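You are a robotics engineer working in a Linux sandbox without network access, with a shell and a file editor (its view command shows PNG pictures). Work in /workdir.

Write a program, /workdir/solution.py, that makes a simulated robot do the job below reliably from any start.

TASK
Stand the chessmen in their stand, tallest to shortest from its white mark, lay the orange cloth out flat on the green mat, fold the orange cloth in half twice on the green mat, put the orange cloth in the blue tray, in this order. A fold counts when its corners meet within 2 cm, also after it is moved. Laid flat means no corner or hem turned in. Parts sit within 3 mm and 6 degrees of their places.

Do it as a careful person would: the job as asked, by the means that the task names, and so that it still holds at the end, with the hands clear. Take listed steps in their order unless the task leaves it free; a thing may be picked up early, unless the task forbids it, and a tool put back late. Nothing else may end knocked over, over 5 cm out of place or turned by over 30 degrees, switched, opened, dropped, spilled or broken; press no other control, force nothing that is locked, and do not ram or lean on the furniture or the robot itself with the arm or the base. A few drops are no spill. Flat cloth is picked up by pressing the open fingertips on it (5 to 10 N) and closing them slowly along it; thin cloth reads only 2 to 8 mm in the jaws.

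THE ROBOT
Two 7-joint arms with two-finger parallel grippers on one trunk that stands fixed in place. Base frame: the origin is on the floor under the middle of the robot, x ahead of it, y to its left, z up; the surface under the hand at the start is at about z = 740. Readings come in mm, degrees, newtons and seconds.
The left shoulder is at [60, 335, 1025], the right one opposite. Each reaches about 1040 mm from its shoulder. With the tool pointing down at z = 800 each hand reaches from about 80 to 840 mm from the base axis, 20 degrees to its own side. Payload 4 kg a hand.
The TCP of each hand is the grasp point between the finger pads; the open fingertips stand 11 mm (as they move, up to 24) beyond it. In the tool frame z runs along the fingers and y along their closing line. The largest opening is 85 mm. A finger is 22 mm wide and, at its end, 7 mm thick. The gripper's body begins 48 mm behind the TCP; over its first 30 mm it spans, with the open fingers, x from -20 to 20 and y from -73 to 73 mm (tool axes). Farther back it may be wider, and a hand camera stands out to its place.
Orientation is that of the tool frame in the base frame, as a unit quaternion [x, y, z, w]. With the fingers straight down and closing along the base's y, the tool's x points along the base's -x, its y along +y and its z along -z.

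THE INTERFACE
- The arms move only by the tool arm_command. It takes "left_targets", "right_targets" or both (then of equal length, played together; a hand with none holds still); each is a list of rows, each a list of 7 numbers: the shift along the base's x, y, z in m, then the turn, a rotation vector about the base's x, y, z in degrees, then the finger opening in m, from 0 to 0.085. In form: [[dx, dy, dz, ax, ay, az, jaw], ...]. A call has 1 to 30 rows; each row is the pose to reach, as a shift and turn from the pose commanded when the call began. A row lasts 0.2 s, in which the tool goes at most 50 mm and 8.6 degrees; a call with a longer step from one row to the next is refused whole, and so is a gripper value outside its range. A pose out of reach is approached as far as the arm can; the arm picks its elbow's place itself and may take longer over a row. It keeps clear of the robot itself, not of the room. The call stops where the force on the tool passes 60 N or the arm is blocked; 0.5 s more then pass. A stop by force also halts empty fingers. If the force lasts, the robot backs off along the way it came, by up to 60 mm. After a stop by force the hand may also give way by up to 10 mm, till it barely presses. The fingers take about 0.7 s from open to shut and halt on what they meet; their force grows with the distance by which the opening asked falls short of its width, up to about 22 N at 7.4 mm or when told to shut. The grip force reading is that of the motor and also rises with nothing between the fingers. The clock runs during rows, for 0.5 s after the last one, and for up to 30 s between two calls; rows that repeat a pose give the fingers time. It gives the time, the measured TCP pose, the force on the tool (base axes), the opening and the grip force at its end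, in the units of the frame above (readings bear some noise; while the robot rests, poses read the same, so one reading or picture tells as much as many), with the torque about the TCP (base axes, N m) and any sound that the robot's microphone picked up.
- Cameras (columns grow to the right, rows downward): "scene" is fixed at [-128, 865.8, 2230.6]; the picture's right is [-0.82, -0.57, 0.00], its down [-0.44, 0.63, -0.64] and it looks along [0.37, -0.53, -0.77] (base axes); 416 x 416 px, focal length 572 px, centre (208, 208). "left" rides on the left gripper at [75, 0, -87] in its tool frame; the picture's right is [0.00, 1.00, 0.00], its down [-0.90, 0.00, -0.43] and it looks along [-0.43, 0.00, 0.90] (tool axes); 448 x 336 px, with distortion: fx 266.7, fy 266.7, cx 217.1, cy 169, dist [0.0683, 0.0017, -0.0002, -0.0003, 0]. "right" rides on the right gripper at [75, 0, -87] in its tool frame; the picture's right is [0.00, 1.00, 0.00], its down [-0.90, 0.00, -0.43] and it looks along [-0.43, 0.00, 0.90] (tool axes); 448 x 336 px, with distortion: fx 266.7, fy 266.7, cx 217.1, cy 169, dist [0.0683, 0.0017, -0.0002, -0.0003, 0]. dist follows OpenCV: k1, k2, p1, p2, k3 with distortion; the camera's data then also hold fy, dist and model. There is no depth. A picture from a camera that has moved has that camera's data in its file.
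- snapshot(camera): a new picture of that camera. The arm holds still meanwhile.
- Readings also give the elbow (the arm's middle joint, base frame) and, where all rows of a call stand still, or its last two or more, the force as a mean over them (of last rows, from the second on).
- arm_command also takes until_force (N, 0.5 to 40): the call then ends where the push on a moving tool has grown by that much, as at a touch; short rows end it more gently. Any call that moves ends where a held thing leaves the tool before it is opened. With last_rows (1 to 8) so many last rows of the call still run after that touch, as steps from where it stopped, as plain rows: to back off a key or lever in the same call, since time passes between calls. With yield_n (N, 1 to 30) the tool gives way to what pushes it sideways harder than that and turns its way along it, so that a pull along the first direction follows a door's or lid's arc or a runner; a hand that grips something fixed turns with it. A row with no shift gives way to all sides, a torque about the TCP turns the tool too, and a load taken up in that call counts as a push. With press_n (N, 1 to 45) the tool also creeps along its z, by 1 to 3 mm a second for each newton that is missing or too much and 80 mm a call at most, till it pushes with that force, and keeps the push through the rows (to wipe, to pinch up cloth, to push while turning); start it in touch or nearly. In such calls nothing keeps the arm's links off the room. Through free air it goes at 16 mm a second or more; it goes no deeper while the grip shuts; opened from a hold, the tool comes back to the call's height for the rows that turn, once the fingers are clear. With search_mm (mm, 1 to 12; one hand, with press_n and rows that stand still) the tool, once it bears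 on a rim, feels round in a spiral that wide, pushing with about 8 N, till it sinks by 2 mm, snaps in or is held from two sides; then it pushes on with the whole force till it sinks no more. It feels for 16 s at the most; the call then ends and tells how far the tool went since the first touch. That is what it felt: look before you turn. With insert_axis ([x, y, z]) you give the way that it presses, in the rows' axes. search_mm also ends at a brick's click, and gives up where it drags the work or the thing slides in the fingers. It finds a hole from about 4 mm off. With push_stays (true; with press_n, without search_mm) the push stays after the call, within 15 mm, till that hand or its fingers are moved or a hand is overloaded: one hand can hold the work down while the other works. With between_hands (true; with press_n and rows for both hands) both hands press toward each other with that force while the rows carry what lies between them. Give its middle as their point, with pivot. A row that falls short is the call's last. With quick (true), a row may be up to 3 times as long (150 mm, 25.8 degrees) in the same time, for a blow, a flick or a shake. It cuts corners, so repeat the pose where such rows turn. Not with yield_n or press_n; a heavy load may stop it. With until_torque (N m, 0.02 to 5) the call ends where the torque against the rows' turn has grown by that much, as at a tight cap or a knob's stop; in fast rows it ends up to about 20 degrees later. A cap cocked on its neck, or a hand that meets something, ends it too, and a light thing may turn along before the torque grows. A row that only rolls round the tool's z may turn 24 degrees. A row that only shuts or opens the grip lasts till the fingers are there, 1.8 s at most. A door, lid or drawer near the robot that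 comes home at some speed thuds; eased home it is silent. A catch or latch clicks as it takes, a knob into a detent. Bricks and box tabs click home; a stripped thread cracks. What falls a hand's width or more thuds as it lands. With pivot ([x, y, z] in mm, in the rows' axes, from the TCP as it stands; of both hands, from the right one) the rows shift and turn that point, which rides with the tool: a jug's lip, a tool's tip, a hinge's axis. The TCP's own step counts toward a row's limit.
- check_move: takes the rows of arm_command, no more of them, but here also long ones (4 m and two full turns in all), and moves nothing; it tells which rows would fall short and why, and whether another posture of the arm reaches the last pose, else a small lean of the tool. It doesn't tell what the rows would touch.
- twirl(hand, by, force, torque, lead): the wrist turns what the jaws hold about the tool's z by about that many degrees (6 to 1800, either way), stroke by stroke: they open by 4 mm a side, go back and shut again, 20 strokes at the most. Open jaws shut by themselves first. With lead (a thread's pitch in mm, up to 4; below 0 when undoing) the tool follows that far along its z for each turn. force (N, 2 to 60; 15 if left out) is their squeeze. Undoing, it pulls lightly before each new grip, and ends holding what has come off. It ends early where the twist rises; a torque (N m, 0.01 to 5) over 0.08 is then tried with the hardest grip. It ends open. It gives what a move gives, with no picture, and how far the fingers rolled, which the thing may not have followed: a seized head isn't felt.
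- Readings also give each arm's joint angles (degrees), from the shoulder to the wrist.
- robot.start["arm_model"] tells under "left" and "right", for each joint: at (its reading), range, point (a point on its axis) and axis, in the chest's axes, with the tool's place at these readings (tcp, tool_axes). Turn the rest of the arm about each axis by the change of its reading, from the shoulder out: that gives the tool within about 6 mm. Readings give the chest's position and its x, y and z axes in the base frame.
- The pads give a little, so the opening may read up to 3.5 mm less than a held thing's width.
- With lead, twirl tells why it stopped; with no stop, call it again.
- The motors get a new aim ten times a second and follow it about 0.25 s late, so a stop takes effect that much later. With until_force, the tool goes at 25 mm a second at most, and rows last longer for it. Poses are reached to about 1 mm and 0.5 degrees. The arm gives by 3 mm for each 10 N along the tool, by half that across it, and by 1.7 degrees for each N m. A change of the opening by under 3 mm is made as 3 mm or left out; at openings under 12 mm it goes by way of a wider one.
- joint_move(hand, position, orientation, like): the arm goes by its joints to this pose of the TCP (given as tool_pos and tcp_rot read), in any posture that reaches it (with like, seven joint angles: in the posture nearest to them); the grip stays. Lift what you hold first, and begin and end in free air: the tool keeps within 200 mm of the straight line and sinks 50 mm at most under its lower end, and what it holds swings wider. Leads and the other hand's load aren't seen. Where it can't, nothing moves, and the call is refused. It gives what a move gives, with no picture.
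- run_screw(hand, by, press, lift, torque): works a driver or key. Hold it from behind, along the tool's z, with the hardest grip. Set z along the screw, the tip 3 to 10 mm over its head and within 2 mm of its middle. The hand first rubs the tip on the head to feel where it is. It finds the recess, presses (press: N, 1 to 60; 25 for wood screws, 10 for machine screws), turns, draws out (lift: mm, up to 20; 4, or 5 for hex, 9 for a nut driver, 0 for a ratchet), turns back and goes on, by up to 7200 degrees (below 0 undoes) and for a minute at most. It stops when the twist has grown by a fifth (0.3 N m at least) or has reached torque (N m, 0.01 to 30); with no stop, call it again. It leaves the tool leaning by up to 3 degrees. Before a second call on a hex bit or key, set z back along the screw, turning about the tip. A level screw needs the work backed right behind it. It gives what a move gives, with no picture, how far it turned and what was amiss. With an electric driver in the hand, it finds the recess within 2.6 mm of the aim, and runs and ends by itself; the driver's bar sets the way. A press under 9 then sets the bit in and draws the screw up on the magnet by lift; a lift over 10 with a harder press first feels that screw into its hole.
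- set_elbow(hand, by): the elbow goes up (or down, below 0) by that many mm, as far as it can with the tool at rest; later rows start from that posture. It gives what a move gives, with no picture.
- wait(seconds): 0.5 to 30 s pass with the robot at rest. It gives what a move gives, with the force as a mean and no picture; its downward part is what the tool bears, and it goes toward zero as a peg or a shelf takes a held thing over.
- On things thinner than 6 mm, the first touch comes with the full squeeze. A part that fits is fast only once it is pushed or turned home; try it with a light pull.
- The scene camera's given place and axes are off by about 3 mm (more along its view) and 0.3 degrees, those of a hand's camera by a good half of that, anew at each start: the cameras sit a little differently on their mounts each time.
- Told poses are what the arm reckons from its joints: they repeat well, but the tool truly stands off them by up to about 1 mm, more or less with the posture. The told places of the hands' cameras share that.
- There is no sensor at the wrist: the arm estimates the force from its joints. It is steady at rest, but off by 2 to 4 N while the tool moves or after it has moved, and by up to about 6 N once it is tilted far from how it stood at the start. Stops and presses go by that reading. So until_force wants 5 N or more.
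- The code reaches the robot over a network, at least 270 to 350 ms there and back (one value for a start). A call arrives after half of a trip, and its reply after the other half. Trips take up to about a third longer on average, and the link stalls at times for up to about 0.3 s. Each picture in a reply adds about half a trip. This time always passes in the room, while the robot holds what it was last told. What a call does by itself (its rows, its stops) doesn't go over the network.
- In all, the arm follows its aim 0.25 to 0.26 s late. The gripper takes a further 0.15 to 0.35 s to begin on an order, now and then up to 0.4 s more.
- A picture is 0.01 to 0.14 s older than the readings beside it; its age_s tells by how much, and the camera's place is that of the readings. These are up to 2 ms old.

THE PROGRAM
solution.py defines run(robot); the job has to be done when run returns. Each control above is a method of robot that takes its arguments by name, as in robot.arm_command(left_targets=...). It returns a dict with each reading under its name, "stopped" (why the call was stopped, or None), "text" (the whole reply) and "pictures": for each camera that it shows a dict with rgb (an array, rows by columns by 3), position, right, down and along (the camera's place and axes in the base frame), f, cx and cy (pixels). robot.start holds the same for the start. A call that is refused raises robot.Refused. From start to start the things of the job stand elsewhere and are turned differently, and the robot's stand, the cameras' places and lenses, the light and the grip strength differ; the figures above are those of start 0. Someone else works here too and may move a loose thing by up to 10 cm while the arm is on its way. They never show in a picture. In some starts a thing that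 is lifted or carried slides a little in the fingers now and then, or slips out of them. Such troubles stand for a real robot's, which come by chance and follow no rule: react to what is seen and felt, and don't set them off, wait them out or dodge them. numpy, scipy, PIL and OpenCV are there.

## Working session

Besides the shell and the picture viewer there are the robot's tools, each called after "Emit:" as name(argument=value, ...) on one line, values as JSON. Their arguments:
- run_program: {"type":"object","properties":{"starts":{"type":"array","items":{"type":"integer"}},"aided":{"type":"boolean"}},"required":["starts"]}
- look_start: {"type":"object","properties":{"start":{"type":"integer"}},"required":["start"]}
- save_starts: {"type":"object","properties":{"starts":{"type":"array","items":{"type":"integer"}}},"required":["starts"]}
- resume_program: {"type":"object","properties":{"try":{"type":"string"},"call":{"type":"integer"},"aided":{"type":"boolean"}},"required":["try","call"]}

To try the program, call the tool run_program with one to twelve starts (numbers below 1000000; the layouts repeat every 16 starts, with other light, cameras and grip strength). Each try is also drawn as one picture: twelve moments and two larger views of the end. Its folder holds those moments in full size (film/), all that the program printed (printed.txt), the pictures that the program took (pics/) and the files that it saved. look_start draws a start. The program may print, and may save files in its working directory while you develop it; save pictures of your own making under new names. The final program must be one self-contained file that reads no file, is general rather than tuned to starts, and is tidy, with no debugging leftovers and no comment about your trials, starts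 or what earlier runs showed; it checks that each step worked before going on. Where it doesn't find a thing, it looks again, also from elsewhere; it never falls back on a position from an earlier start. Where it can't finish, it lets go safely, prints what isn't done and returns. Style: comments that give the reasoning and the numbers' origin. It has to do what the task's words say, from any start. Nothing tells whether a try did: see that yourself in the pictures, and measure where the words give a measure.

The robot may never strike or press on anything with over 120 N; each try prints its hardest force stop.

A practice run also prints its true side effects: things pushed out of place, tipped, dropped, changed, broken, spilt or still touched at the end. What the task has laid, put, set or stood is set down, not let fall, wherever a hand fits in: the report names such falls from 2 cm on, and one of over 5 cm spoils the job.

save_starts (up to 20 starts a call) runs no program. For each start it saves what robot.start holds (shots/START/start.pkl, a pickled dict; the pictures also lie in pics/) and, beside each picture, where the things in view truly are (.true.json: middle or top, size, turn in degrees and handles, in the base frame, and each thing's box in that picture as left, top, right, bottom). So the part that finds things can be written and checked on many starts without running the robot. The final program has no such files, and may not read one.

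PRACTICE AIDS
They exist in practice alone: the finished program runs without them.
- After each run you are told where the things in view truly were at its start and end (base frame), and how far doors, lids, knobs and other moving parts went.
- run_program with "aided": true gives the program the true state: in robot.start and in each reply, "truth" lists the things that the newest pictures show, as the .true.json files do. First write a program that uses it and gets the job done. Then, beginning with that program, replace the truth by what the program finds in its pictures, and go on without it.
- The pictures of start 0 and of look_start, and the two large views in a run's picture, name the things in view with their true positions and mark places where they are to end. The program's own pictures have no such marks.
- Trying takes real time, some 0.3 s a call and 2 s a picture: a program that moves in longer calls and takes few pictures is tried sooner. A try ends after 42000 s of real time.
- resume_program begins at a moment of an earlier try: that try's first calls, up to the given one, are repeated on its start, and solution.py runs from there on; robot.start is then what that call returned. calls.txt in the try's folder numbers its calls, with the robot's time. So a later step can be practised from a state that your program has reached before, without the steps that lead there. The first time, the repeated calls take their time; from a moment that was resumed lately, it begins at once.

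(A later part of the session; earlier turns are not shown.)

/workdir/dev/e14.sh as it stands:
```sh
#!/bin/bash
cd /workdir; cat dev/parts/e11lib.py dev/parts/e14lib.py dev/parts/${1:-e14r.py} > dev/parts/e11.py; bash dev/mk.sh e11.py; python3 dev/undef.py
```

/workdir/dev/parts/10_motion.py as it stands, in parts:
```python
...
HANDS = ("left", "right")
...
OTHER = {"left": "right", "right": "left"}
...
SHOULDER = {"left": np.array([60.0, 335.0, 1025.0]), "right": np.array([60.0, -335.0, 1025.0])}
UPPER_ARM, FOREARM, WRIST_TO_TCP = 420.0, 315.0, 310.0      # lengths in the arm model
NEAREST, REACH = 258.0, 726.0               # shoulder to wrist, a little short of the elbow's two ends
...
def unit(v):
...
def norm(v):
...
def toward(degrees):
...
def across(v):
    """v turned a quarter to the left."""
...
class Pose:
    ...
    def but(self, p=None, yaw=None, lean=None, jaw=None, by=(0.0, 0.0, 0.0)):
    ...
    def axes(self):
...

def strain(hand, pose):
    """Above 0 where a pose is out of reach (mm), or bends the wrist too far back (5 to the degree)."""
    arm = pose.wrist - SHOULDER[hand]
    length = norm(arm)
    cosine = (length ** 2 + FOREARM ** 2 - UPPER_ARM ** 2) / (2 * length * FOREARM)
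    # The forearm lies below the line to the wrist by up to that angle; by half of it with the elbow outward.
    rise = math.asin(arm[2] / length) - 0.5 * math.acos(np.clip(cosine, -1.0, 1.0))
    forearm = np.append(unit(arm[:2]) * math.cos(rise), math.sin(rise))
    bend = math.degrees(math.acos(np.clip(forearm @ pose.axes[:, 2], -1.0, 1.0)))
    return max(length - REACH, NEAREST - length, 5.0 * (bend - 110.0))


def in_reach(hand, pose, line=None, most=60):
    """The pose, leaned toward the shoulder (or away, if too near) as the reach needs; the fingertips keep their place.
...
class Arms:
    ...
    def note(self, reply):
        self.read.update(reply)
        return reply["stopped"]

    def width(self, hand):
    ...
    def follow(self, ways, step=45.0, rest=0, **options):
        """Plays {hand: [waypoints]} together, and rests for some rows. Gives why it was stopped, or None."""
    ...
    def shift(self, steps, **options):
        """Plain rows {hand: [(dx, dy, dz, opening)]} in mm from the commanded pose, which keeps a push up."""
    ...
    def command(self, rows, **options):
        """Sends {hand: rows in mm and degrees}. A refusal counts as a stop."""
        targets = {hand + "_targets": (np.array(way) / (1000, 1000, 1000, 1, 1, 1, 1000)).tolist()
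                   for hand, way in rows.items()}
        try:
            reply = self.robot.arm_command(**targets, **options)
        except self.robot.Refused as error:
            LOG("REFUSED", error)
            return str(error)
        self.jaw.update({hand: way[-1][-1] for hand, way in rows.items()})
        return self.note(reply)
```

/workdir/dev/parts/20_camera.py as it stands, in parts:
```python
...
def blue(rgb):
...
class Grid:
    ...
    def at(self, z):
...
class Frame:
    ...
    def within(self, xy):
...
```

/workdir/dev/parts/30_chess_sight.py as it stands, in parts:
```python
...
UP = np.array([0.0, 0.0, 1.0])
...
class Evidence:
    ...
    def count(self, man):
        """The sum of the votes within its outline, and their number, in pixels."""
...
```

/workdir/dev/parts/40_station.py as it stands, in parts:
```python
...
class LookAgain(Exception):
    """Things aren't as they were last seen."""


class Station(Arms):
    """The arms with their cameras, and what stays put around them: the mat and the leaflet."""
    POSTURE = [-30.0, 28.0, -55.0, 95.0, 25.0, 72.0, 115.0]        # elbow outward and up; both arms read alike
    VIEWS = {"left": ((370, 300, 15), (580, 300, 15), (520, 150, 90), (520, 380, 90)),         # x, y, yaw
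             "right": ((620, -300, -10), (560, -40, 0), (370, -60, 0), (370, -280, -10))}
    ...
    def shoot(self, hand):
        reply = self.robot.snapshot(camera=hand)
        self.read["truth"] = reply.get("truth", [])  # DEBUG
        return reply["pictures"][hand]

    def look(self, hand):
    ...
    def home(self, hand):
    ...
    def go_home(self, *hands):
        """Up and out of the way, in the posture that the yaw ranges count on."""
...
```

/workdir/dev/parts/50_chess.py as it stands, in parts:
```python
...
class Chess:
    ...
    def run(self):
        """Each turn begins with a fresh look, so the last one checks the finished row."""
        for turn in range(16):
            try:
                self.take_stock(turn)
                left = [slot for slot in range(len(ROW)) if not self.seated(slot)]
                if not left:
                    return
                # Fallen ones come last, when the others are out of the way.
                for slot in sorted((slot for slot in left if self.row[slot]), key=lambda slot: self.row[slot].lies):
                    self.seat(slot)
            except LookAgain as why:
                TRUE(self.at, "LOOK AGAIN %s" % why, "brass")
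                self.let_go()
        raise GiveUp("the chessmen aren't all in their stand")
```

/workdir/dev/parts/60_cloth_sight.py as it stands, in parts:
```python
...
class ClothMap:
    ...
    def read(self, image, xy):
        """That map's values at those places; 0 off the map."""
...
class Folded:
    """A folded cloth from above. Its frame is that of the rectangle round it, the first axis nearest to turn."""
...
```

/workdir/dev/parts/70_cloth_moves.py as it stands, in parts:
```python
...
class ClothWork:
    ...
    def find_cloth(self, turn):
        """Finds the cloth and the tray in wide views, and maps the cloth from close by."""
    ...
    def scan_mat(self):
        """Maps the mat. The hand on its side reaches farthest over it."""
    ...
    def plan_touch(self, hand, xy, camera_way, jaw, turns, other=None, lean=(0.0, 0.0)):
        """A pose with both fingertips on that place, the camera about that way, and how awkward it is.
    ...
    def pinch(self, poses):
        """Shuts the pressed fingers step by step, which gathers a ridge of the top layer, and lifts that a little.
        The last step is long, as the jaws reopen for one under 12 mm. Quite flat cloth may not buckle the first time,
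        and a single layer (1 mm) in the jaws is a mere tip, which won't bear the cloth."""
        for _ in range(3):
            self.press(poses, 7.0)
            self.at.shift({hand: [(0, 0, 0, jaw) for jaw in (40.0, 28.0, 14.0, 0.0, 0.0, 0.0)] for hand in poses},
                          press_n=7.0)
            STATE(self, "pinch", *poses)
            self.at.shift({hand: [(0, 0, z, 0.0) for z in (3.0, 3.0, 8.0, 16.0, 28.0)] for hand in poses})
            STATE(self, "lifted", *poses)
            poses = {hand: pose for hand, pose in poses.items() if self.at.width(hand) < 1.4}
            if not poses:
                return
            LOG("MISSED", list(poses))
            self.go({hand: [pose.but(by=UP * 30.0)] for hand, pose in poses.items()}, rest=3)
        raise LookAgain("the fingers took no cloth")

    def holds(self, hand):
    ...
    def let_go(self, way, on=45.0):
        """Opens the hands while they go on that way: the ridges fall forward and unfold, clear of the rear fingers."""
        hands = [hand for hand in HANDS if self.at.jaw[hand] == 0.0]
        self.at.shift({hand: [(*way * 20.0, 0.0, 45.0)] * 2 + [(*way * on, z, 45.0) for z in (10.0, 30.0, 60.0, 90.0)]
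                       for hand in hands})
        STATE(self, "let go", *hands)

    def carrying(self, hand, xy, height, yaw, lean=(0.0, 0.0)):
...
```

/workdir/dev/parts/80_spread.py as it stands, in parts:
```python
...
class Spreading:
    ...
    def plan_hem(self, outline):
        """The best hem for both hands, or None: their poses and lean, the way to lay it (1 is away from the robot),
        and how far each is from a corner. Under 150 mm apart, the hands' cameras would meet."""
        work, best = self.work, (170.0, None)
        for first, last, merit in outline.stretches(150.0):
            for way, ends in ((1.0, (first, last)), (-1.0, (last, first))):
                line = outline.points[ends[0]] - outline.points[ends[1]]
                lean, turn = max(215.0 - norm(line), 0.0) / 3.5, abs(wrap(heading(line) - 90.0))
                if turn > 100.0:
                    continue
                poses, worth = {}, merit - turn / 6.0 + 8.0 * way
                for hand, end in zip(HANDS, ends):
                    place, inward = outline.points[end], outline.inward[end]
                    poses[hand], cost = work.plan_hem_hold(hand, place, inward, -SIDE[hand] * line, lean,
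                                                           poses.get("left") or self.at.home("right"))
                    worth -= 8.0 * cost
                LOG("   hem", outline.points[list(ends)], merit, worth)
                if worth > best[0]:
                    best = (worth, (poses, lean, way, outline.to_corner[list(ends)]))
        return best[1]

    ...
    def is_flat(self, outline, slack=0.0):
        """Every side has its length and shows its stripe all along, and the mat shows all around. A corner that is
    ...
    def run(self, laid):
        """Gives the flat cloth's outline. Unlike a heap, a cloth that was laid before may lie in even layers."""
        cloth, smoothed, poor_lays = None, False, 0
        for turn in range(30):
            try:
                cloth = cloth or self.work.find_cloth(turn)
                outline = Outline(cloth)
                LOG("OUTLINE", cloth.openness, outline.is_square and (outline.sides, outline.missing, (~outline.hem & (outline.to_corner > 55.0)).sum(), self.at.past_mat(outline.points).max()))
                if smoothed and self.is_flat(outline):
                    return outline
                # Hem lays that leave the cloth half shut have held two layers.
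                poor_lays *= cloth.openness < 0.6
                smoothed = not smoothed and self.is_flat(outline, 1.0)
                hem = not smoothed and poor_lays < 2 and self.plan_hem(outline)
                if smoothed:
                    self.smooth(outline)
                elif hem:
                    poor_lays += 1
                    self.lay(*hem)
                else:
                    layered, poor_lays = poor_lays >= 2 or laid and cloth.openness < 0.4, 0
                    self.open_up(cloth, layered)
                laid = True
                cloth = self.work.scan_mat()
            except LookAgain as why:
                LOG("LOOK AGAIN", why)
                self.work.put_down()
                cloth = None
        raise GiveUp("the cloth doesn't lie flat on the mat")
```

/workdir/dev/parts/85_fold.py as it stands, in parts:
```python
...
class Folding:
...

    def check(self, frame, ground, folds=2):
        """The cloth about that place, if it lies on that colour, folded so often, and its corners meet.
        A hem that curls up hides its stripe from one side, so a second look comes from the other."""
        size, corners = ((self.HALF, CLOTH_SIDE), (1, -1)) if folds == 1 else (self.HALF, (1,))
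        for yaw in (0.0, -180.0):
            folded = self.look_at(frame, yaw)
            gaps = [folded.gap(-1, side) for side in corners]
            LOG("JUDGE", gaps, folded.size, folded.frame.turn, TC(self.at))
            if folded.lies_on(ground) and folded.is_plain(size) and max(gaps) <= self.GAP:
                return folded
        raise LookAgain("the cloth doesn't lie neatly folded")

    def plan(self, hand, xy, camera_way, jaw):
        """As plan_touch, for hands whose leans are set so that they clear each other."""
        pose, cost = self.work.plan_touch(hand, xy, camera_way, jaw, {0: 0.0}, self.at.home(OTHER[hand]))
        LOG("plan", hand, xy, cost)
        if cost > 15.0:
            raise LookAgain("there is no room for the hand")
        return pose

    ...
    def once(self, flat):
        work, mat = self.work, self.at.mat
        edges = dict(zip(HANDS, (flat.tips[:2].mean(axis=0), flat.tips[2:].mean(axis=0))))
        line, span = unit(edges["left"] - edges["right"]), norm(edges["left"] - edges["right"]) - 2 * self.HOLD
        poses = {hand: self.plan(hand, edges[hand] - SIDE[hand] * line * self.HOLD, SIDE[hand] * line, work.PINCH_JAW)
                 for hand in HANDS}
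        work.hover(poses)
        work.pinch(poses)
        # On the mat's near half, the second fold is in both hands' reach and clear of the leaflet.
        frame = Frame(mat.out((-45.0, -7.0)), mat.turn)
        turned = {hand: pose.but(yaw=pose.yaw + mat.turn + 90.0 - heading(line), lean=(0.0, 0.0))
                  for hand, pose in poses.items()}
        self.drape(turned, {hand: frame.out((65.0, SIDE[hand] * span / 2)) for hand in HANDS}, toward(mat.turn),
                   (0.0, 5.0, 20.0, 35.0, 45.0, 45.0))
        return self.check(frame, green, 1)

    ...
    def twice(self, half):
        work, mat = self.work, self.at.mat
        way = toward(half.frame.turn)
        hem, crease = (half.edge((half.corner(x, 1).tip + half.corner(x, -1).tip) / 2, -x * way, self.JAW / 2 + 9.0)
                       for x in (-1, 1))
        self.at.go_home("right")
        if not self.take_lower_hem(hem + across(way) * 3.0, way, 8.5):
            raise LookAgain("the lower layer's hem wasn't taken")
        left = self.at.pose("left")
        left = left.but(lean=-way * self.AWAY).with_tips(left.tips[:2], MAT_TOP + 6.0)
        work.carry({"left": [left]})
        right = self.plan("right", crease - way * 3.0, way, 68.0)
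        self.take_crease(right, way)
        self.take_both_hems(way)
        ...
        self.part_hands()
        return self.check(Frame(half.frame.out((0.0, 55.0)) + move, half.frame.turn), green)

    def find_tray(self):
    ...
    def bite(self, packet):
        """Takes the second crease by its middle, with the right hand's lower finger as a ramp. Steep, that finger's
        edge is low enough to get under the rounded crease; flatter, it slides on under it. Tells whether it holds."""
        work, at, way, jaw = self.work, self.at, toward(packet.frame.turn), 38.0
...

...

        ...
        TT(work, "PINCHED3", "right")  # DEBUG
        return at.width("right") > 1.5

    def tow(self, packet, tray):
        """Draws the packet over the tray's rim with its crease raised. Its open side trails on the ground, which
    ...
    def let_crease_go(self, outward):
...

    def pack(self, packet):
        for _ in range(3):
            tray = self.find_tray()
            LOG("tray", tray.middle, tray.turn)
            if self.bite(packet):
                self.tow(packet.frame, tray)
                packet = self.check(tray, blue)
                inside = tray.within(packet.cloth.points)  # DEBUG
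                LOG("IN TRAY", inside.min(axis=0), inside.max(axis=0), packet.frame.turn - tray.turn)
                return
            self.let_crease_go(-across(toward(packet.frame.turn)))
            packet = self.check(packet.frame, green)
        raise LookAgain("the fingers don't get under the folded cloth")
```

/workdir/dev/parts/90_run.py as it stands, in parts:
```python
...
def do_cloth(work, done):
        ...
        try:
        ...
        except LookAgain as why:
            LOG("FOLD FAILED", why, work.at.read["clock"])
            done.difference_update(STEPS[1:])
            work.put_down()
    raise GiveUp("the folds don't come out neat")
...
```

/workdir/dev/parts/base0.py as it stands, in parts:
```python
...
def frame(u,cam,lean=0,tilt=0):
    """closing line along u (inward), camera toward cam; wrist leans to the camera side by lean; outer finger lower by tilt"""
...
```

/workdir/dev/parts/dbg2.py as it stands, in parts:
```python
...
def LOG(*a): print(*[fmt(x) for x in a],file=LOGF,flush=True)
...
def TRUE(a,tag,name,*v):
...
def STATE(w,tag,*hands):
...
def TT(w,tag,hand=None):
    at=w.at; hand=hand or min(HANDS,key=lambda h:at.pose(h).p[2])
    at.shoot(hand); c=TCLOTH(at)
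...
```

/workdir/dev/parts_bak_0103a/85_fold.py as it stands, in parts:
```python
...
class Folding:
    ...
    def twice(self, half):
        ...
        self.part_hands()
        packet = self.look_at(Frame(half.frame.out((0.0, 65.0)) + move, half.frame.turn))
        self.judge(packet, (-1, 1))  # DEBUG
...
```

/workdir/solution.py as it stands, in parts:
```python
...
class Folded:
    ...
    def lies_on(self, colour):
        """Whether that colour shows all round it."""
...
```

```bash
cd /workdir && cp -r dev/parts dev/parts_bak_0103b && python3 - <<'E'
import re
def sub(f,a,b):
    p='dev/parts/'+f; s=open(p).read(); assert s.count(a)==1,(f,a,s.count(a)); open(p,'w').write(s.replace(a,b))
sub('10_motion.py','''def strain(hand, pose):
    """Above 0 where a pose is out of reach (mm), or bends the wrist too far back (5 to the degree)."""
    arm = pose.wrist - SHOULDER[hand]
    length = norm(arm)
    cosine = (length ** 2 + FOREARM ** 2 - UPPER_ARM ** 2) / (2 * length * FOREARM)
    # The forearm lies below the line to the wrist by up to that angle; by half of it with the elbow outward.
    rise = math.asin(arm[2] / length) - 0.5 * math.acos(np.clip(cosine, -1.0, 1.0))
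    forearm = np.append(unit(arm[:2]) * math.cos(rise), math.sin(rise))
    bend = math.degrees(math.acos(np.clip(forearm @ pose.axes[:, 2], -1.0, 1.0)))
    return max(length - REACH, NEAREST - length, 5.0 * (bend - 110.0))
''','''def forearm_way(hand, pose, elbow_up):
    """The way from the elbow to the wrist, with the elbow straight up (1) or well outward (0.5)."""
    arm = pose.wrist - SHOULDER[hand]
    cosine = (norm(arm) ** 2 + FOREARM ** 2 - UPPER_ARM ** 2) / (2 * norm(arm) * FOREARM)
    rise = math.asin(arm[2] / norm(arm)) - elbow_up * math.acos(np.clip(cosine, -1.0, 1.0))
    return np.append(unit(arm[:2]) * math.cos(rise), math.sin(rise))


def strain(hand, pose):
    """Above 0 where a pose is out of reach (mm), or bends the wrist too far back (5 to the degree)."""
    length = norm(pose.wrist - SHOULDER[hand])
    bend = math.degrees(math.acos(np.clip(forearm_way(hand, pose, 0.5) @ pose.axes[:, 2], -1.0, 1.0)))
    return max(length - REACH, NEAREST - length, 5.0 * (bend - 110.0))


def arms_meet(poses):
    """Whether one wrist would stand under the other forearm; both are about 100 mm thick."""
    for hand, pose in poses.items():
        back, offset = -forearm_way(hand, pose, 1.0), poses[OTHER[hand]].wrist - pose.wrist
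        if norm(offset - back * np.clip(offset @ back, 0.0, FOREARM)) < 110.0:
            return True
    return False
''')
sub('10_motion.py','''        self.read.update(reply)
        return reply["stopped"]
''','''        """Keeps a reply's readings, and gives why its move was stopped, or None."""
        self.read.update(reply)
        return reply["stopped"] or ("the arms would meet" if "meet the other arm" in reply["text"] else None)
''')
sub('70_cloth_moves.py','''        hands = [hand for hand in HANDS if self.at.jaw[hand] == 0.0]
        self.at.shift({hand: [(*way * 20.0, 0.0, 45.0)] * 2 + [(*way * on, z, 45.0) for z in (10.0, 30.0, 60.0, 90.0)]
                       for hand in hands})
        STATE(self, "let go", *hands)
''','''        poses = {hand: self.at.pose(hand) for hand in HANDS if self.at.jaw[hand] == 0.0}
        steps = [(20.0, 0.0)] * 2 + [(on, z) for z in (10.0, 30.0, 60.0, 90.0)]
        self.at.follow({hand: [in_reach(hand, pose.but(jaw=45.0, by=(*way * ahead, z))) for ahead, z in steps]
                        for hand, pose in poses.items()})
        STATE(self, "let go", *poses)
''')
sub('80_spread.py','''                if worth > best[0]:
''','''                if worth > best[0] and not arms_meet({hand: pose.but(by=UP * 95.0) for hand, pose in poses.items()}):
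''')
sub('80_spread.py','''        cloth, smoothed, poor_lays = None, False, 0
''','''        cloth, smoothed, poor_lays, mishaps = None, False, 0, 0
''')
sub('80_spread.py','''                smoothed = not smoothed and self.is_flat(outline, 1.0)
                hem = not smoothed and poor_lays < 2 and self.plan_hem(outline)
''','''                # A cloth that couldn't be folded as it lay is laid anew, however flat it is.
                smoothed = not smoothed and self.is_flat(outline, 1.0) and (turn > 0 or not laid)
                hem = not smoothed and poor_lays < 2 and mishaps < 3 and self.plan_hem(outline)
''')
sub('80_spread.py','''                laid = True
                cloth = self.work.scan_mat()
''','''                laid, mishaps = True, 0
                cloth = self.work.scan_mat()
''')
sub('80_spread.py','''                cloth = None
        raise''','''                cloth, mishaps = None, (mishaps + 1) % 4
        raise''')
sub('85_fold.py','''        """As plan_touch, for hands whose leans are set so that they clear each other."""
        pose, cost = self.work.plan_touch(hand, xy, camera_way, jaw, {0: 0.0}, self.at.home(OTHER[hand]))
''','''        """As plan_touch, for hands whose leans are set so that they clear each other. They turn only if they must."""
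        turns = {turn: 1.2 * abs(turn) for turn in (0, 4, -4, 8, -8)}
        pose, cost = self.work.plan_touch(hand, xy, camera_way, jaw, turns, self.at.home(OTHER[hand]))
''')
sub('85_fold.py','''        for _ in range(3):
            tray = self.find_tray()
            LOG("tray", tray.middle, tray.turn)
            if self.bite(packet):
                self.tow(packet.frame, tray)
                packet = self.check(tray, blue)
                inside = tray.within(packet.cloth.points)  # DEBUG
                LOG("IN TRAY", inside.min(axis=0), inside.max(axis=0), packet.frame.turn - tray.turn)
                return
            self.let_crease_go(-across(toward(packet.frame.turn)))
            packet = self.check(packet.frame, green)
        raise LookAgain("the fingers don't get under the folded cloth")
''','''        """A packet that is missed, or slips out on the way, is taken again where it lies, if it is still neat."""
        for turn in range(5):
            tray = self.find_tray()
            LOG("tray", tray.middle, tray.turn)
            try:
                self.bite(packet)
                self.tow(packet.frame, tray)
            except LookAgain as why:
                LOG("LOOK AGAIN", why)
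                self.let_crease_go(-across(toward(packet.frame.turn)))
                self.at.go_home("right")
                packet = self.check(Folded(self.work.find_cloth(turn), packet.frame.turn).frame, lambda rgb: 1 - blue(rgb))
                continue
            packet = self.check(tray, blue)
            inside = tray.within(packet.cloth.points)  # DEBUG
            LOG("IN TRAY", inside.min(axis=0), inside.max(axis=0), packet.frame.turn - tray.turn)
            return
        raise LookAgain("the folded cloth doesn't stay in the fingers")
''')
sub('85_fold.py','''        return at.width("right") > 1.5
''','''        if at.width("right") < 1.5:
            raise LookAgain("the fingers didn't get under the folded cloth")
''')
sub('85_fold.py',''' it slides on under it. Tells whether it holds."""''',''' it slides on under it."""''')
E
grep -n -A22 "^tray" runs/129_start150/log.txt | cut -c1-200 | head -60; grep -h -B3 "held thing left" runs/12[5-9]_*/log.txt | grep -v "^LOOK\|^FOLD" | cut -c1-130 | head -80
```

```text
151:tray [558.5 -391.5] -19.40
152-plan right [541.8 -92.1] 0.00
153-  go t434 r [542 -96 868] y-183 l30 F [-2.9 -0.3 -0.6] w38.0
154-  go t436 r [542 -97 779] y-183 l30 F [-1.8 -1.1 1.1] w38.0
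155-  press t438 r [542 -96 777] y-183 l30 F [-1.8 -0.4 0. ] w38.0
156-bite [541.8 -92.1] 745.00 55.00
157-  go t440 r [542 -82 777] y-183 l30 F [-1.3 -1.4 0.8] w38.0
158-  go t442 r [543 -80 780] y-183 l55 F [-3. -2.9 0.3] w38.0
159-PINCHED3 c449 22.00 5.60 [[[475 62 751] [478 67 749] [471 65 747] [473 61 745]] top 768.00 max 7.81 pairs 5.83 [[2 1 6] [5 6 4] [-2 4 2] [0 0 0]]]
160-  go t451 r [544 -73 810] y-184 l46 F [-2.4 -0.4 -0.1] w0.0
161- > stopped in row 3 (right hand): the held thing left the tool; the commanded pose is now the measured one
162-FOLD FAILED stopped in row 3 (right hand): the held thing left the tool; the commanded pose is now the measured one 450.90
163-  go t478 r [510 -13 944] y0 l0 F [-0.7 -1.9 0. ] w85.2
164-  go t480 r [600 -13 944] y0 l0 F [-0.4 -0.6 1.5] w85.2
165-MAP 10 scan t480 open 0.25 [[[477 62] 0.99 F e2]] | [[[475 62 751] [478 67 749] [471 65 747] [473 61 745]] 760.00 0.27]
166-OUTLINE 0.25 False
167-slide right [496.3 42. ] [-38.3 39.5] 0.00
168-  go t483 r [496 42 864] y-0 l0 F [0.1 -2.5 -0.6] w13.6
169-  go t485 r [496 42 779] y0 l0 F [-0.8 -1.3 -0.1] w13.6
170-  go t486 r [497 42 780] y-0 l0 F [-1.6 -0.5 1.3] w13.6
171-  go t487 r [497 42 773] y0 l0 F [0.1 -1. 5.8] w13.6
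172-  press t489 r [497 42 773] y0 l0 F [0.1 -0.7 4.4] w13.6
173-  drawn t492 r [459 81 771] y0 l1 F [2.5 -1.5 2. ] w14.0
--
457:tray [559. -391.5] -19.40
458-plan right [543.1 -92.9] 0.00
459-  go t1078 r [543 -98 868] y-185 l30 F [-2.4 -1.1 1. ] w38.4
460- > stops so far: 5, the hardest at 64 N
461-  go t1080 r [543 -97 778] y-185 l30 F [-2.2 -0.6 0.8] w38.4
462- > stops so far: 5, the hardest at 64 N
463-  press t1082 r [543 -96 776] y-185 l30 F [-2. -2.1 1.4] w38.4
464- > stops so far: 5, the hardest at 64 N
465-bite [543.1 -92.9] 744.13 55.00
466-  go t1084 r [544 -84 776] y-185 l30 F [-3.4 -0.2 0.1] w38.4
467- > stops so far: 5, the hardest at 64 N
468-  go t1087 r [544 -80 779] y-185 l55 F [-3.1 -2.6 0.4] w38.4
469- > stops so far: 5, the hardest at 64 N
470-PINCHED3 c1094 22.00 3.20 [[[481 63 749] [484 60 747] [484 65 751] [485 68 750]] top 777.00 max 8.06 pairs 4.24 [[-3 3 2] [0 0 0] [0 5 4] [1 8 3]]]
471-  go t1099 r [609 -249 826] y-199 l40 F [-2.7 -0.7 1.7] w3.2
472- > stops so far: 5, the hardest at 64 N
473-STAGE3 c1099 22.00 3.20 [[[565 -123 749] [568 -127 747] [568 -122 751] [569 -119 750]] top 818.00 max 8.06 pairs 5.00 [[-3 4 2] [0 0 0] [0 5 4] [1 8 3]]]
474-  go t1106 r [535 -458 780] y-200 l25 F [-1. 0.7 2.2] w3.2
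475- > stops so far: 5, the hardest at 64 N
476-DOWN3 c1106 22.00 3.20 [[[532 -297 749] [533 -301 747] [535 -297 751] [536 -295 750]] top 769.00 max 6.71 pairs 4.12 [[-1 4 2] [0 0 0] [2 4 4] [3 6 3]]]
477-leans [-8.6 -23.4]
478-LET GO3 c1109 22.00 24.40 [[[532 -297 749] [533 -301 747] [535 -297 752] [536 -295 750]] top 764.00 max 6.71 pairs 4.12 [[-1 4 2] [0 0 0] [2 4 5] [3 6 3]]]
  press t36 r [746 -248 762] y-255 l0 F [-0.1 -0.2 6.1] w50.9
  pinch t44 r [747 -249 766] y-255 l0 F [0.4 -0.5 6.3] w3.6
  lifted t46 r [745 -249 790] y-255 l0 F [1.6 -0.5 -0.7] w0.0
 > stopped in row 5 (right hand): the held thing left the tool; the commanded pose is now the measured one
--
  press t148 r [409 109 766] y-221 l0 F [-0.7 -0.2 7.4] w49.9
  pinch t152 r [409 110 769] y-221 l0 F [-0.7 0.9 7.5] w0.0
  lifted t154 r [408 108 788] y-221 l0 F [-0.2 0.4 -1.5] w0.0
 > stopped in row 5 (right hand): the held thing left the tool; the commanded pose is now the measured one
--
  pinch t840 r [501 42 771] y-161 l1 F [0.5 2.8 6.9] w9.2
  lifted t842 r [500 39 797] y-161 l0 F [1.1 0.6 -0.7] w8.8
  go t844 r [500 39 1058] y-161 l0 F [0.8 0.8 0.3] w0.0
 > stopped in row 8 (right hand): the held thing left the tool; the commanded pose is now the measured one
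--
  go t1164 r [653 -107 768] y-55 l0 F [0.5 0.6 1.6] w50.4
  press t1165 r [653 -107 764] y-55 l0 F [-0.1 0.5 4.7] w50.4
  pinch t1172 r [652 -108 767] y-55 l0 F [0.9 2.2 2.5] w28.1
 > stopped in row 2 (right hand): the held thing left the tool; the commanded pose is now the measured one
--
  press t135 l [466 213 767] y63 l4 F [0.2 1.3 9.2] w50.4 r [394 25 766] y-110 l4 F [-0.1 -2. 6.3] w50.8
  pinch t144 l [469 212 770] y63 l3 F [3.5 -1.2 7.2] w0.0 r [395 26 770] y-110 l4 F [2. 0.6 7. ] w2.4
  lifted t145 l [465 214 774] y63 l4 F [1. -2.5 0.4] w0.0 r [394 24 772] y-110 l4 F [1.8 0.5 0.3] w2.4
 > stopped in row 3 (left hand): the held thing left the tool; the commanded pose is now the measured one
--
  go t1176 l [362 -67 768] y179 l4 F [-0.1 -1.7 1.2] w50.4 r [565 -72 768] y-0 l4 F [0.4 -0.1 -0.1] w50.0
  press t1178 l [362 -67 766] y179 l4 F [-1.9 -0.5 6.1] w50.8 r [566 -71 766] y-0 l4 F [-0.3 -0.6 7.2] w50.4
  pinch t1180 l [363 -66 770] y179 l4 F [0.8 -2. -0.2] w13.6 r [566 -69 770] y-0 l4 F [-0.1 -0.7 -0.7] w12.4
 > stopped in row 3 (left hand): the held thing left the tool; the commanded pose is now the measured one
--
  go t1218 l [562 192 768] y0 l6 F [-1.4 -2.5 0.1] w50.4 r [363 189 769] y-180 l6 F [0.3 -0.3 0.9] w50.0
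  press t1220 l [562 191 766] y-0 l5 F [0.4 0.4 7.5] w50.8 r [363 190 767] y-180 l6 F [-1.3 0.6 7.2] w50.4
  pinch t1223 l [563 188 770] y-0 l5 F [-0.1 -0.8 0.9] w14.0 r [364 188 770] y-180 l5 F [0.4 0.2 0.1] w10.8
 > stopped in row 3 (left hand): the held thing left the tool; the commanded pose is now the measured one
--
  press t37 r [767 -286 763] y-270 l0 F [-1.6 -1.7 6.5] w50.4
  pinch t46 r [769 -286 766] y-270 l0 F [-0.7 -1.9 7.1] w0.0
  lifted t48 r [767 -286 788] y-270 l0 F [0.1 -1.6 -0.1] w0.0
 > stopped in row 5 (right hand): the held thing left the tool; the commanded pose is now the measured one
--
  go t117 l [467 96 770] y118 l18 F [-0.1 0.4 0.1] w50.5 r [453 -71 769] y-90 l18 F [-1.1 0.7 1.2] w49.9
  press t118 l [468 95 767] y118 l18 F [-2.6 3. 6.5] w50.8 r [453 -70 767] y-90 l18 F [-3.6 -2.3 7. ] w50.5
  pinch t122 l [470 95 771] y118 l19 F [-0.9 -0.4 1.1] w2.9 r [454 -70 771] y-90 l19 F [0.3 -3. 1.2] w2.3
 > stopped in row 4 (right hand): the held thing left the tool; the commanded pose is now the measured one
--
  go t985 l [375 126 767] y91 l2 F [0.5 0.9 -1.2] w50.5 r [374 -87 768] y-93 l2 F [-2.2 -1.3 0.5] w50.5
  press t986 l [376 125 765] y91 l2 F [-0.8 2.6 7. ] w51.3 r [374 -87 766] y-93 l1 F [-0.1 -1.9 5.8] w50.8
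  pinch t989 l [378 124 769] y91 l2 F [-1.1 0.2 -1.8] w13.9 r [378 -86 770] y-93 l2 F [-2.7 -1.5 1.3] w11.9
 > stopped in row 3 (left hand): the held thing left the tool; the commanded pose is now the measured one
--
  press t1266 r [392 33 769] y-219 l0 F [-1.5 0.6 7.7] w50.5
  pinch t1270 r [392 33 772] y-219 l0 F [-0.4 -2.6 6.4] w0.0
  lifted t1272 r [391 32 797] y-219 l0 F [-1.2 0.3 1.2] w0.0
 > stopped in row 5 (right hand): the held thing left the tool; the commanded pose is now the measured one
--
  go t835 r [747 -158 767] y-57 l0 F [0. 0.5 0.6] w50.6
  press t836 r [748 -158 765] y-57 l0 F [-1.1 0. 5.9] w50.9
  pinch t838 r [748 -158 768] y-57 l0 F [-1.4 0.7 2. ] w28.8
 > stopped in row 2 (right hand): the held thing left the tool; the commanded pose is now the measured one
--
  go t1183 r [747 -136 768] y-65 l0 F [-0.6 0.3 1.7] w50.6
  press t1184 r [748 -136 765] y-65 l0 F [-2. -0.5 5.7] w50.6
  pinch t1186 r [747 -136 768] y-65 l0 F [-0.3 -0.5 1.7] w27.2
 > stopped in row 2 (right hand): the held thing left the tool; the commanded pose is now the measured one
--
  press t736 r [489 106 767] y-172 l0 F [-2.7 -1.7 7.4] w50.1
  pinch t740 r [490 108 771] y-171 l1 F [-1.7 4. 6.9] w0.0
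  lifted t742 r [490 104 793] y-171 l0 F [-0.8 0.3 -2.2] w0.0
 > stopped in row 5 (right hand): the held thing left the tool; the commanded pose is now the measured one
--
  press t508 r [503 -347 769] y-219 l0 F [-0.2 -1.2 7.5] w50.4
  pinch t512 r [503 -347 773] y-219 l0 F [0.7 -0.4 7.2] w0.0
  lifted t514 r [502 -347 798] y-219 l0 F [1.3 -1. -0.7] w0.0
 > stopped in row 5 (right hand): the held thing left the tool; the commanded pose is now the measured one
--
  go t757 l [507 -216 768] y178 l4 F [-0.2 -0.9 -0.5] w50.0 r [708 -220 768] y4 l4 F [-0.3 -1.6 0.8] w50.4
  press t758 l [507 -216 766] y178 l4 F [0.3 0.5 7.7] w50.4 r [708 -219 766] y4 l4 F [-1. -1.2 6.4] w50.8
  pinch t761 l [508 -216 769] y178 l5 F [1.7 -0.1 -0.2] w2.4 r [709 -217 770] y4 l4 F [-1.3 -2.4 -1.3] w2.4
 > stopped in row 4 (left hand): the held thing left the tool; the commanded pose is now the measured one
--
```

```bash
cd /workdir && python3 - <<'E'
def sub(f,a,b):
    p='dev/parts/'+f; s=open(p).read(); assert s.count(a)==1,(f,a,s.count(a)); open(p,'w').write(s.replace(a,b))
s=open('dev/parts/85_fold.py').read()
i=s.index('    def pack(self, packet):')
s=s[:i]+'''    def pack(self, packet):
        """A packet that is missed, or slips out on the way, is taken again where it lies, if it is still neat."""
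        for turn in range(5):
            place = tray = self.find_tray()
            LOG("tray", tray.middle, tray.turn)
            try:
                self.bite(packet)
                self.tow(packet.frame, tray)
            except LookAgain as why:
                report(why)
                self.let_crease_go(-across(toward(packet.frame.turn)))
                self.at.go_home("right")
                place = Folded(self.work.find_cloth(turn), packet.frame.turn).frame
            packet = self.check(place, (blue, lambda rgb: 1.0 - blue(rgb)))         # anywhere but on the rim
            inside = tray.within(packet.cloth.points)  # DEBUG
            LOG("IN TRAY", inside.min(axis=0), inside.max(axis=0), packet.frame.turn - tray.turn)
            if packet.lies_on(blue):
                return
        raise LookAgain("the folded cloth doesn't get into the tray")
'''
open('dev/parts/85_fold.py','w').write(s)
sub('85_fold.py','def check(self, frame, ground, folds=2):','def check(self, frame, grounds=(green,), folds=2):')
sub('85_fold.py','if it lies on that colour, folded','if it lies on one of those colours, folded')
sub('85_fold.py','if folded.lies_on(ground) and','if any(map(folded.lies_on, grounds)) and')
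sub('85_fold.py','self.check(frame, green, 1)','self.check(frame, folds=1)')
sub('85_fold.py','half.frame.turn), green)','half.frame.turn))')
sub('40_station.py','''    """Things aren't as they were last seen."""
''','''    """Things aren't as they were last seen."""


def report(why):
    print(f"Looking again: {why}.")
    LOG("LOOK AGAIN", why)
''')
sub('80_spread.py','LOG("LOOK AGAIN", why)','report(why)')
sub('90_run.py','''            LOG("FOLD FAILED", why, work.at.read["clock"])
''','''            LOG("FOLD FAILED", why, work.at.read["clock"])
            report(why)
''')
sub('50_chess.py','''                TRUE(self.at, "LOOK AGAIN %s" % why, "brass")
''','''                report(why)
                TRUE(self.at, "again", "brass")
''')
sub('10_motion.py','''        except self.robot.Refused as error:
            LOG("REFUSED", error)
''','''        except self.robot.Refused as error:
            LOG("REFUSED", error)
''')
sub('40_station.py','''            except self.robot.Refused as error:
                LOG("joint_move refused", error)
''','''            except self.robot.Refused:
                LOG("joint_move refused")
''')
sub('40_station.py','''        reply = self.robot.snapshot(camera=hand)
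        self.read["truth"] = reply.get("truth", [])  # DEBUG
        return reply["pictures"][hand]
''','''        return self.robot.snapshot(camera=hand)["pictures"][hand]
''')
s=open('dev/parts/dbg2.py').read()
s+='''def _shoot(self,hand):
    reply=self.robot.snapshot(camera=hand); self.read['truth']=reply.get('truth',[]); return reply['pictures'][hand]
Station.shoot=_shoot
'''
s=s.replace("    at=w.at; hand=hand or min","    if 'truth' not in w.at.robot.start: return\n    at=w.at; hand=hand or min")
open('dev/parts/dbg2.py','w').write(s)
E
cat > dev/release.py <<'E'
import ast,glob,sys
src=''.join(open(f).read() for f in sorted(glob.glob('/workdir/dev/parts/[0-9][0-9]_*.py')))
L=src.split('\n'); drop=set()
for n in ast.walk(ast.parse(src)):
    if isinstance(n,ast.Expr) and isinstance(n.value,ast.Call) and isinstance(n.value.func,ast.Name) and n.value.func.id in('LOG','TRUE','STATE','MAP','TT'):
        drop|=set(range(n.lineno-1,n.end_lineno))
out='\n'.join(l for i,l in enumerate(L) if i not in drop and not l.endswith('# DEBUG'))
ast.parse(out); open('/workdir/solution.py','w').write(out)
for i,l in enumerate(out.split('\n')):
    if len(l)>120: print(i+1,len(l),l.strip()[:70])
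print(len(out.split('\n')),'lines')
E
python3 dev/release.py; python3 dev/undef.py u; python3 -m pyflakes solution.py 2>&1 | head
```

```text
545 121 guesses = [Frame(rough.out((along, 0.0)), rough.turn) for along in (-1
581 124 foot, foot_contrast = max((fit_ring(picture, np.minimum(g - b, 30.0), 
654 122 """The chessman shifted, and turned about that axis, to where the pict
675 122 return max((fit_man(Man.around(kind, guess.middle, guess.axis * way), 
903 122 self.row[[kind == man.kind and known is None for kind, known in zip(RO
939 130 return max(poses, key=lambda pose: min(clearance(pose, obstacles), 10.
948 128 return sum(max(0.0, 30.0 - abs(side)) for ahead, side in offsets if ab
964 130 self.go(self.roomiest([Pose((0, 0, 0), yaw).with_tips(xy + toward(yaw)
965 122 None, lambda pose: abs(toward(pose.yaw) @ man.axis[:2]) + abs(pose.yaw
1037 127 return sorted(places, key=lambda xy: norm(xy - hand) + 20 * max(0.0, 9
1092 123 grasps = [Pose((0, 0, 0), yaw + askew, jaw=self.JAW).with_tips(man.at(
1105 128 if all(self.raising(Man(man.kind, laid.sole, (*toward(heading(way) + r
1107 137 self.go(held.with_tips(held.p[:2], self.CLEAR + 10.0), down.with_tips(
1196 122 slope = ndimage.gaussian_filter(self.stripe, 1.0, (1, 0)) + 1j * ndima
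1339 124 worth = (50.0 * (self.to_corner[holds] < self.HOLD + 4.0) - 2.0 * np.m
1386 121 """Whether it is a full rectangle of about that size (the creases bulg
1390 125 return abs(self.size - 3.0 - size).max() < 10.0 and cloth.cloth.sum() 
1401 123 rings = [(11, half + 8, tip), (20, half + 45, tip - 60), (38, 73, tip 
1489 123 return self.at.mat.within(xy)[0] > -MAT_SIZE / 2 - 20.0 and np.linalg.
1697 121 work.carry({"right": [work.carrying("right", now.tips[:2], height, now
1774 121 ((-180.0, 280.0), (-100.0, 215.0), (-6.0, 135.0), (78.0, 35.0), (100.0
1905 129 self.at.shift({hand: [(0, 0, 0, jaw) for jaw in [*np.arange(14.0, self
1919 121 ratio, = picture.sample(self.heels(way).out(places), (picture.soft[...
1935 125 at.shift({"left": [(*way * (gap - 13.0) * min(row / count, 1.0), 0.0, 
1944 125 at.play({"left": [at.pose("left")] + [upright.but(lean=-way * lean * p
1945 128 for part, on, rise in [(0.6, 0.7, 0.8), (0.25, 1.4, 1.4)] + [(0, 2.0, 
1963 122 self.work.go({"left": [now.but(jaw=70.0, by=(*way * -12.0, 35.0)), ast
1985 124 self.drape({"left": left.but(lean=-way * 8.0), "right": right.but(lean
2012 125 flattest = next((lean for lean in (55.0, 50.0, 45.0) if clearance(ramp
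2031 123 .with_tips(frame.out(packet.within(held.tips) + (0.0, back)), MAT_TOP 
2036 121 carry([(tray, 100.0, 70.0, 35.0), (tray, 48.0, 68.0, 30.0), (tray, 14.
2041 126 self.at.shift({"right": [(*outward * on, z, 24.0) for on, z in [(0, 0)
2107 lines
python3.13: No module named pyflakes
```

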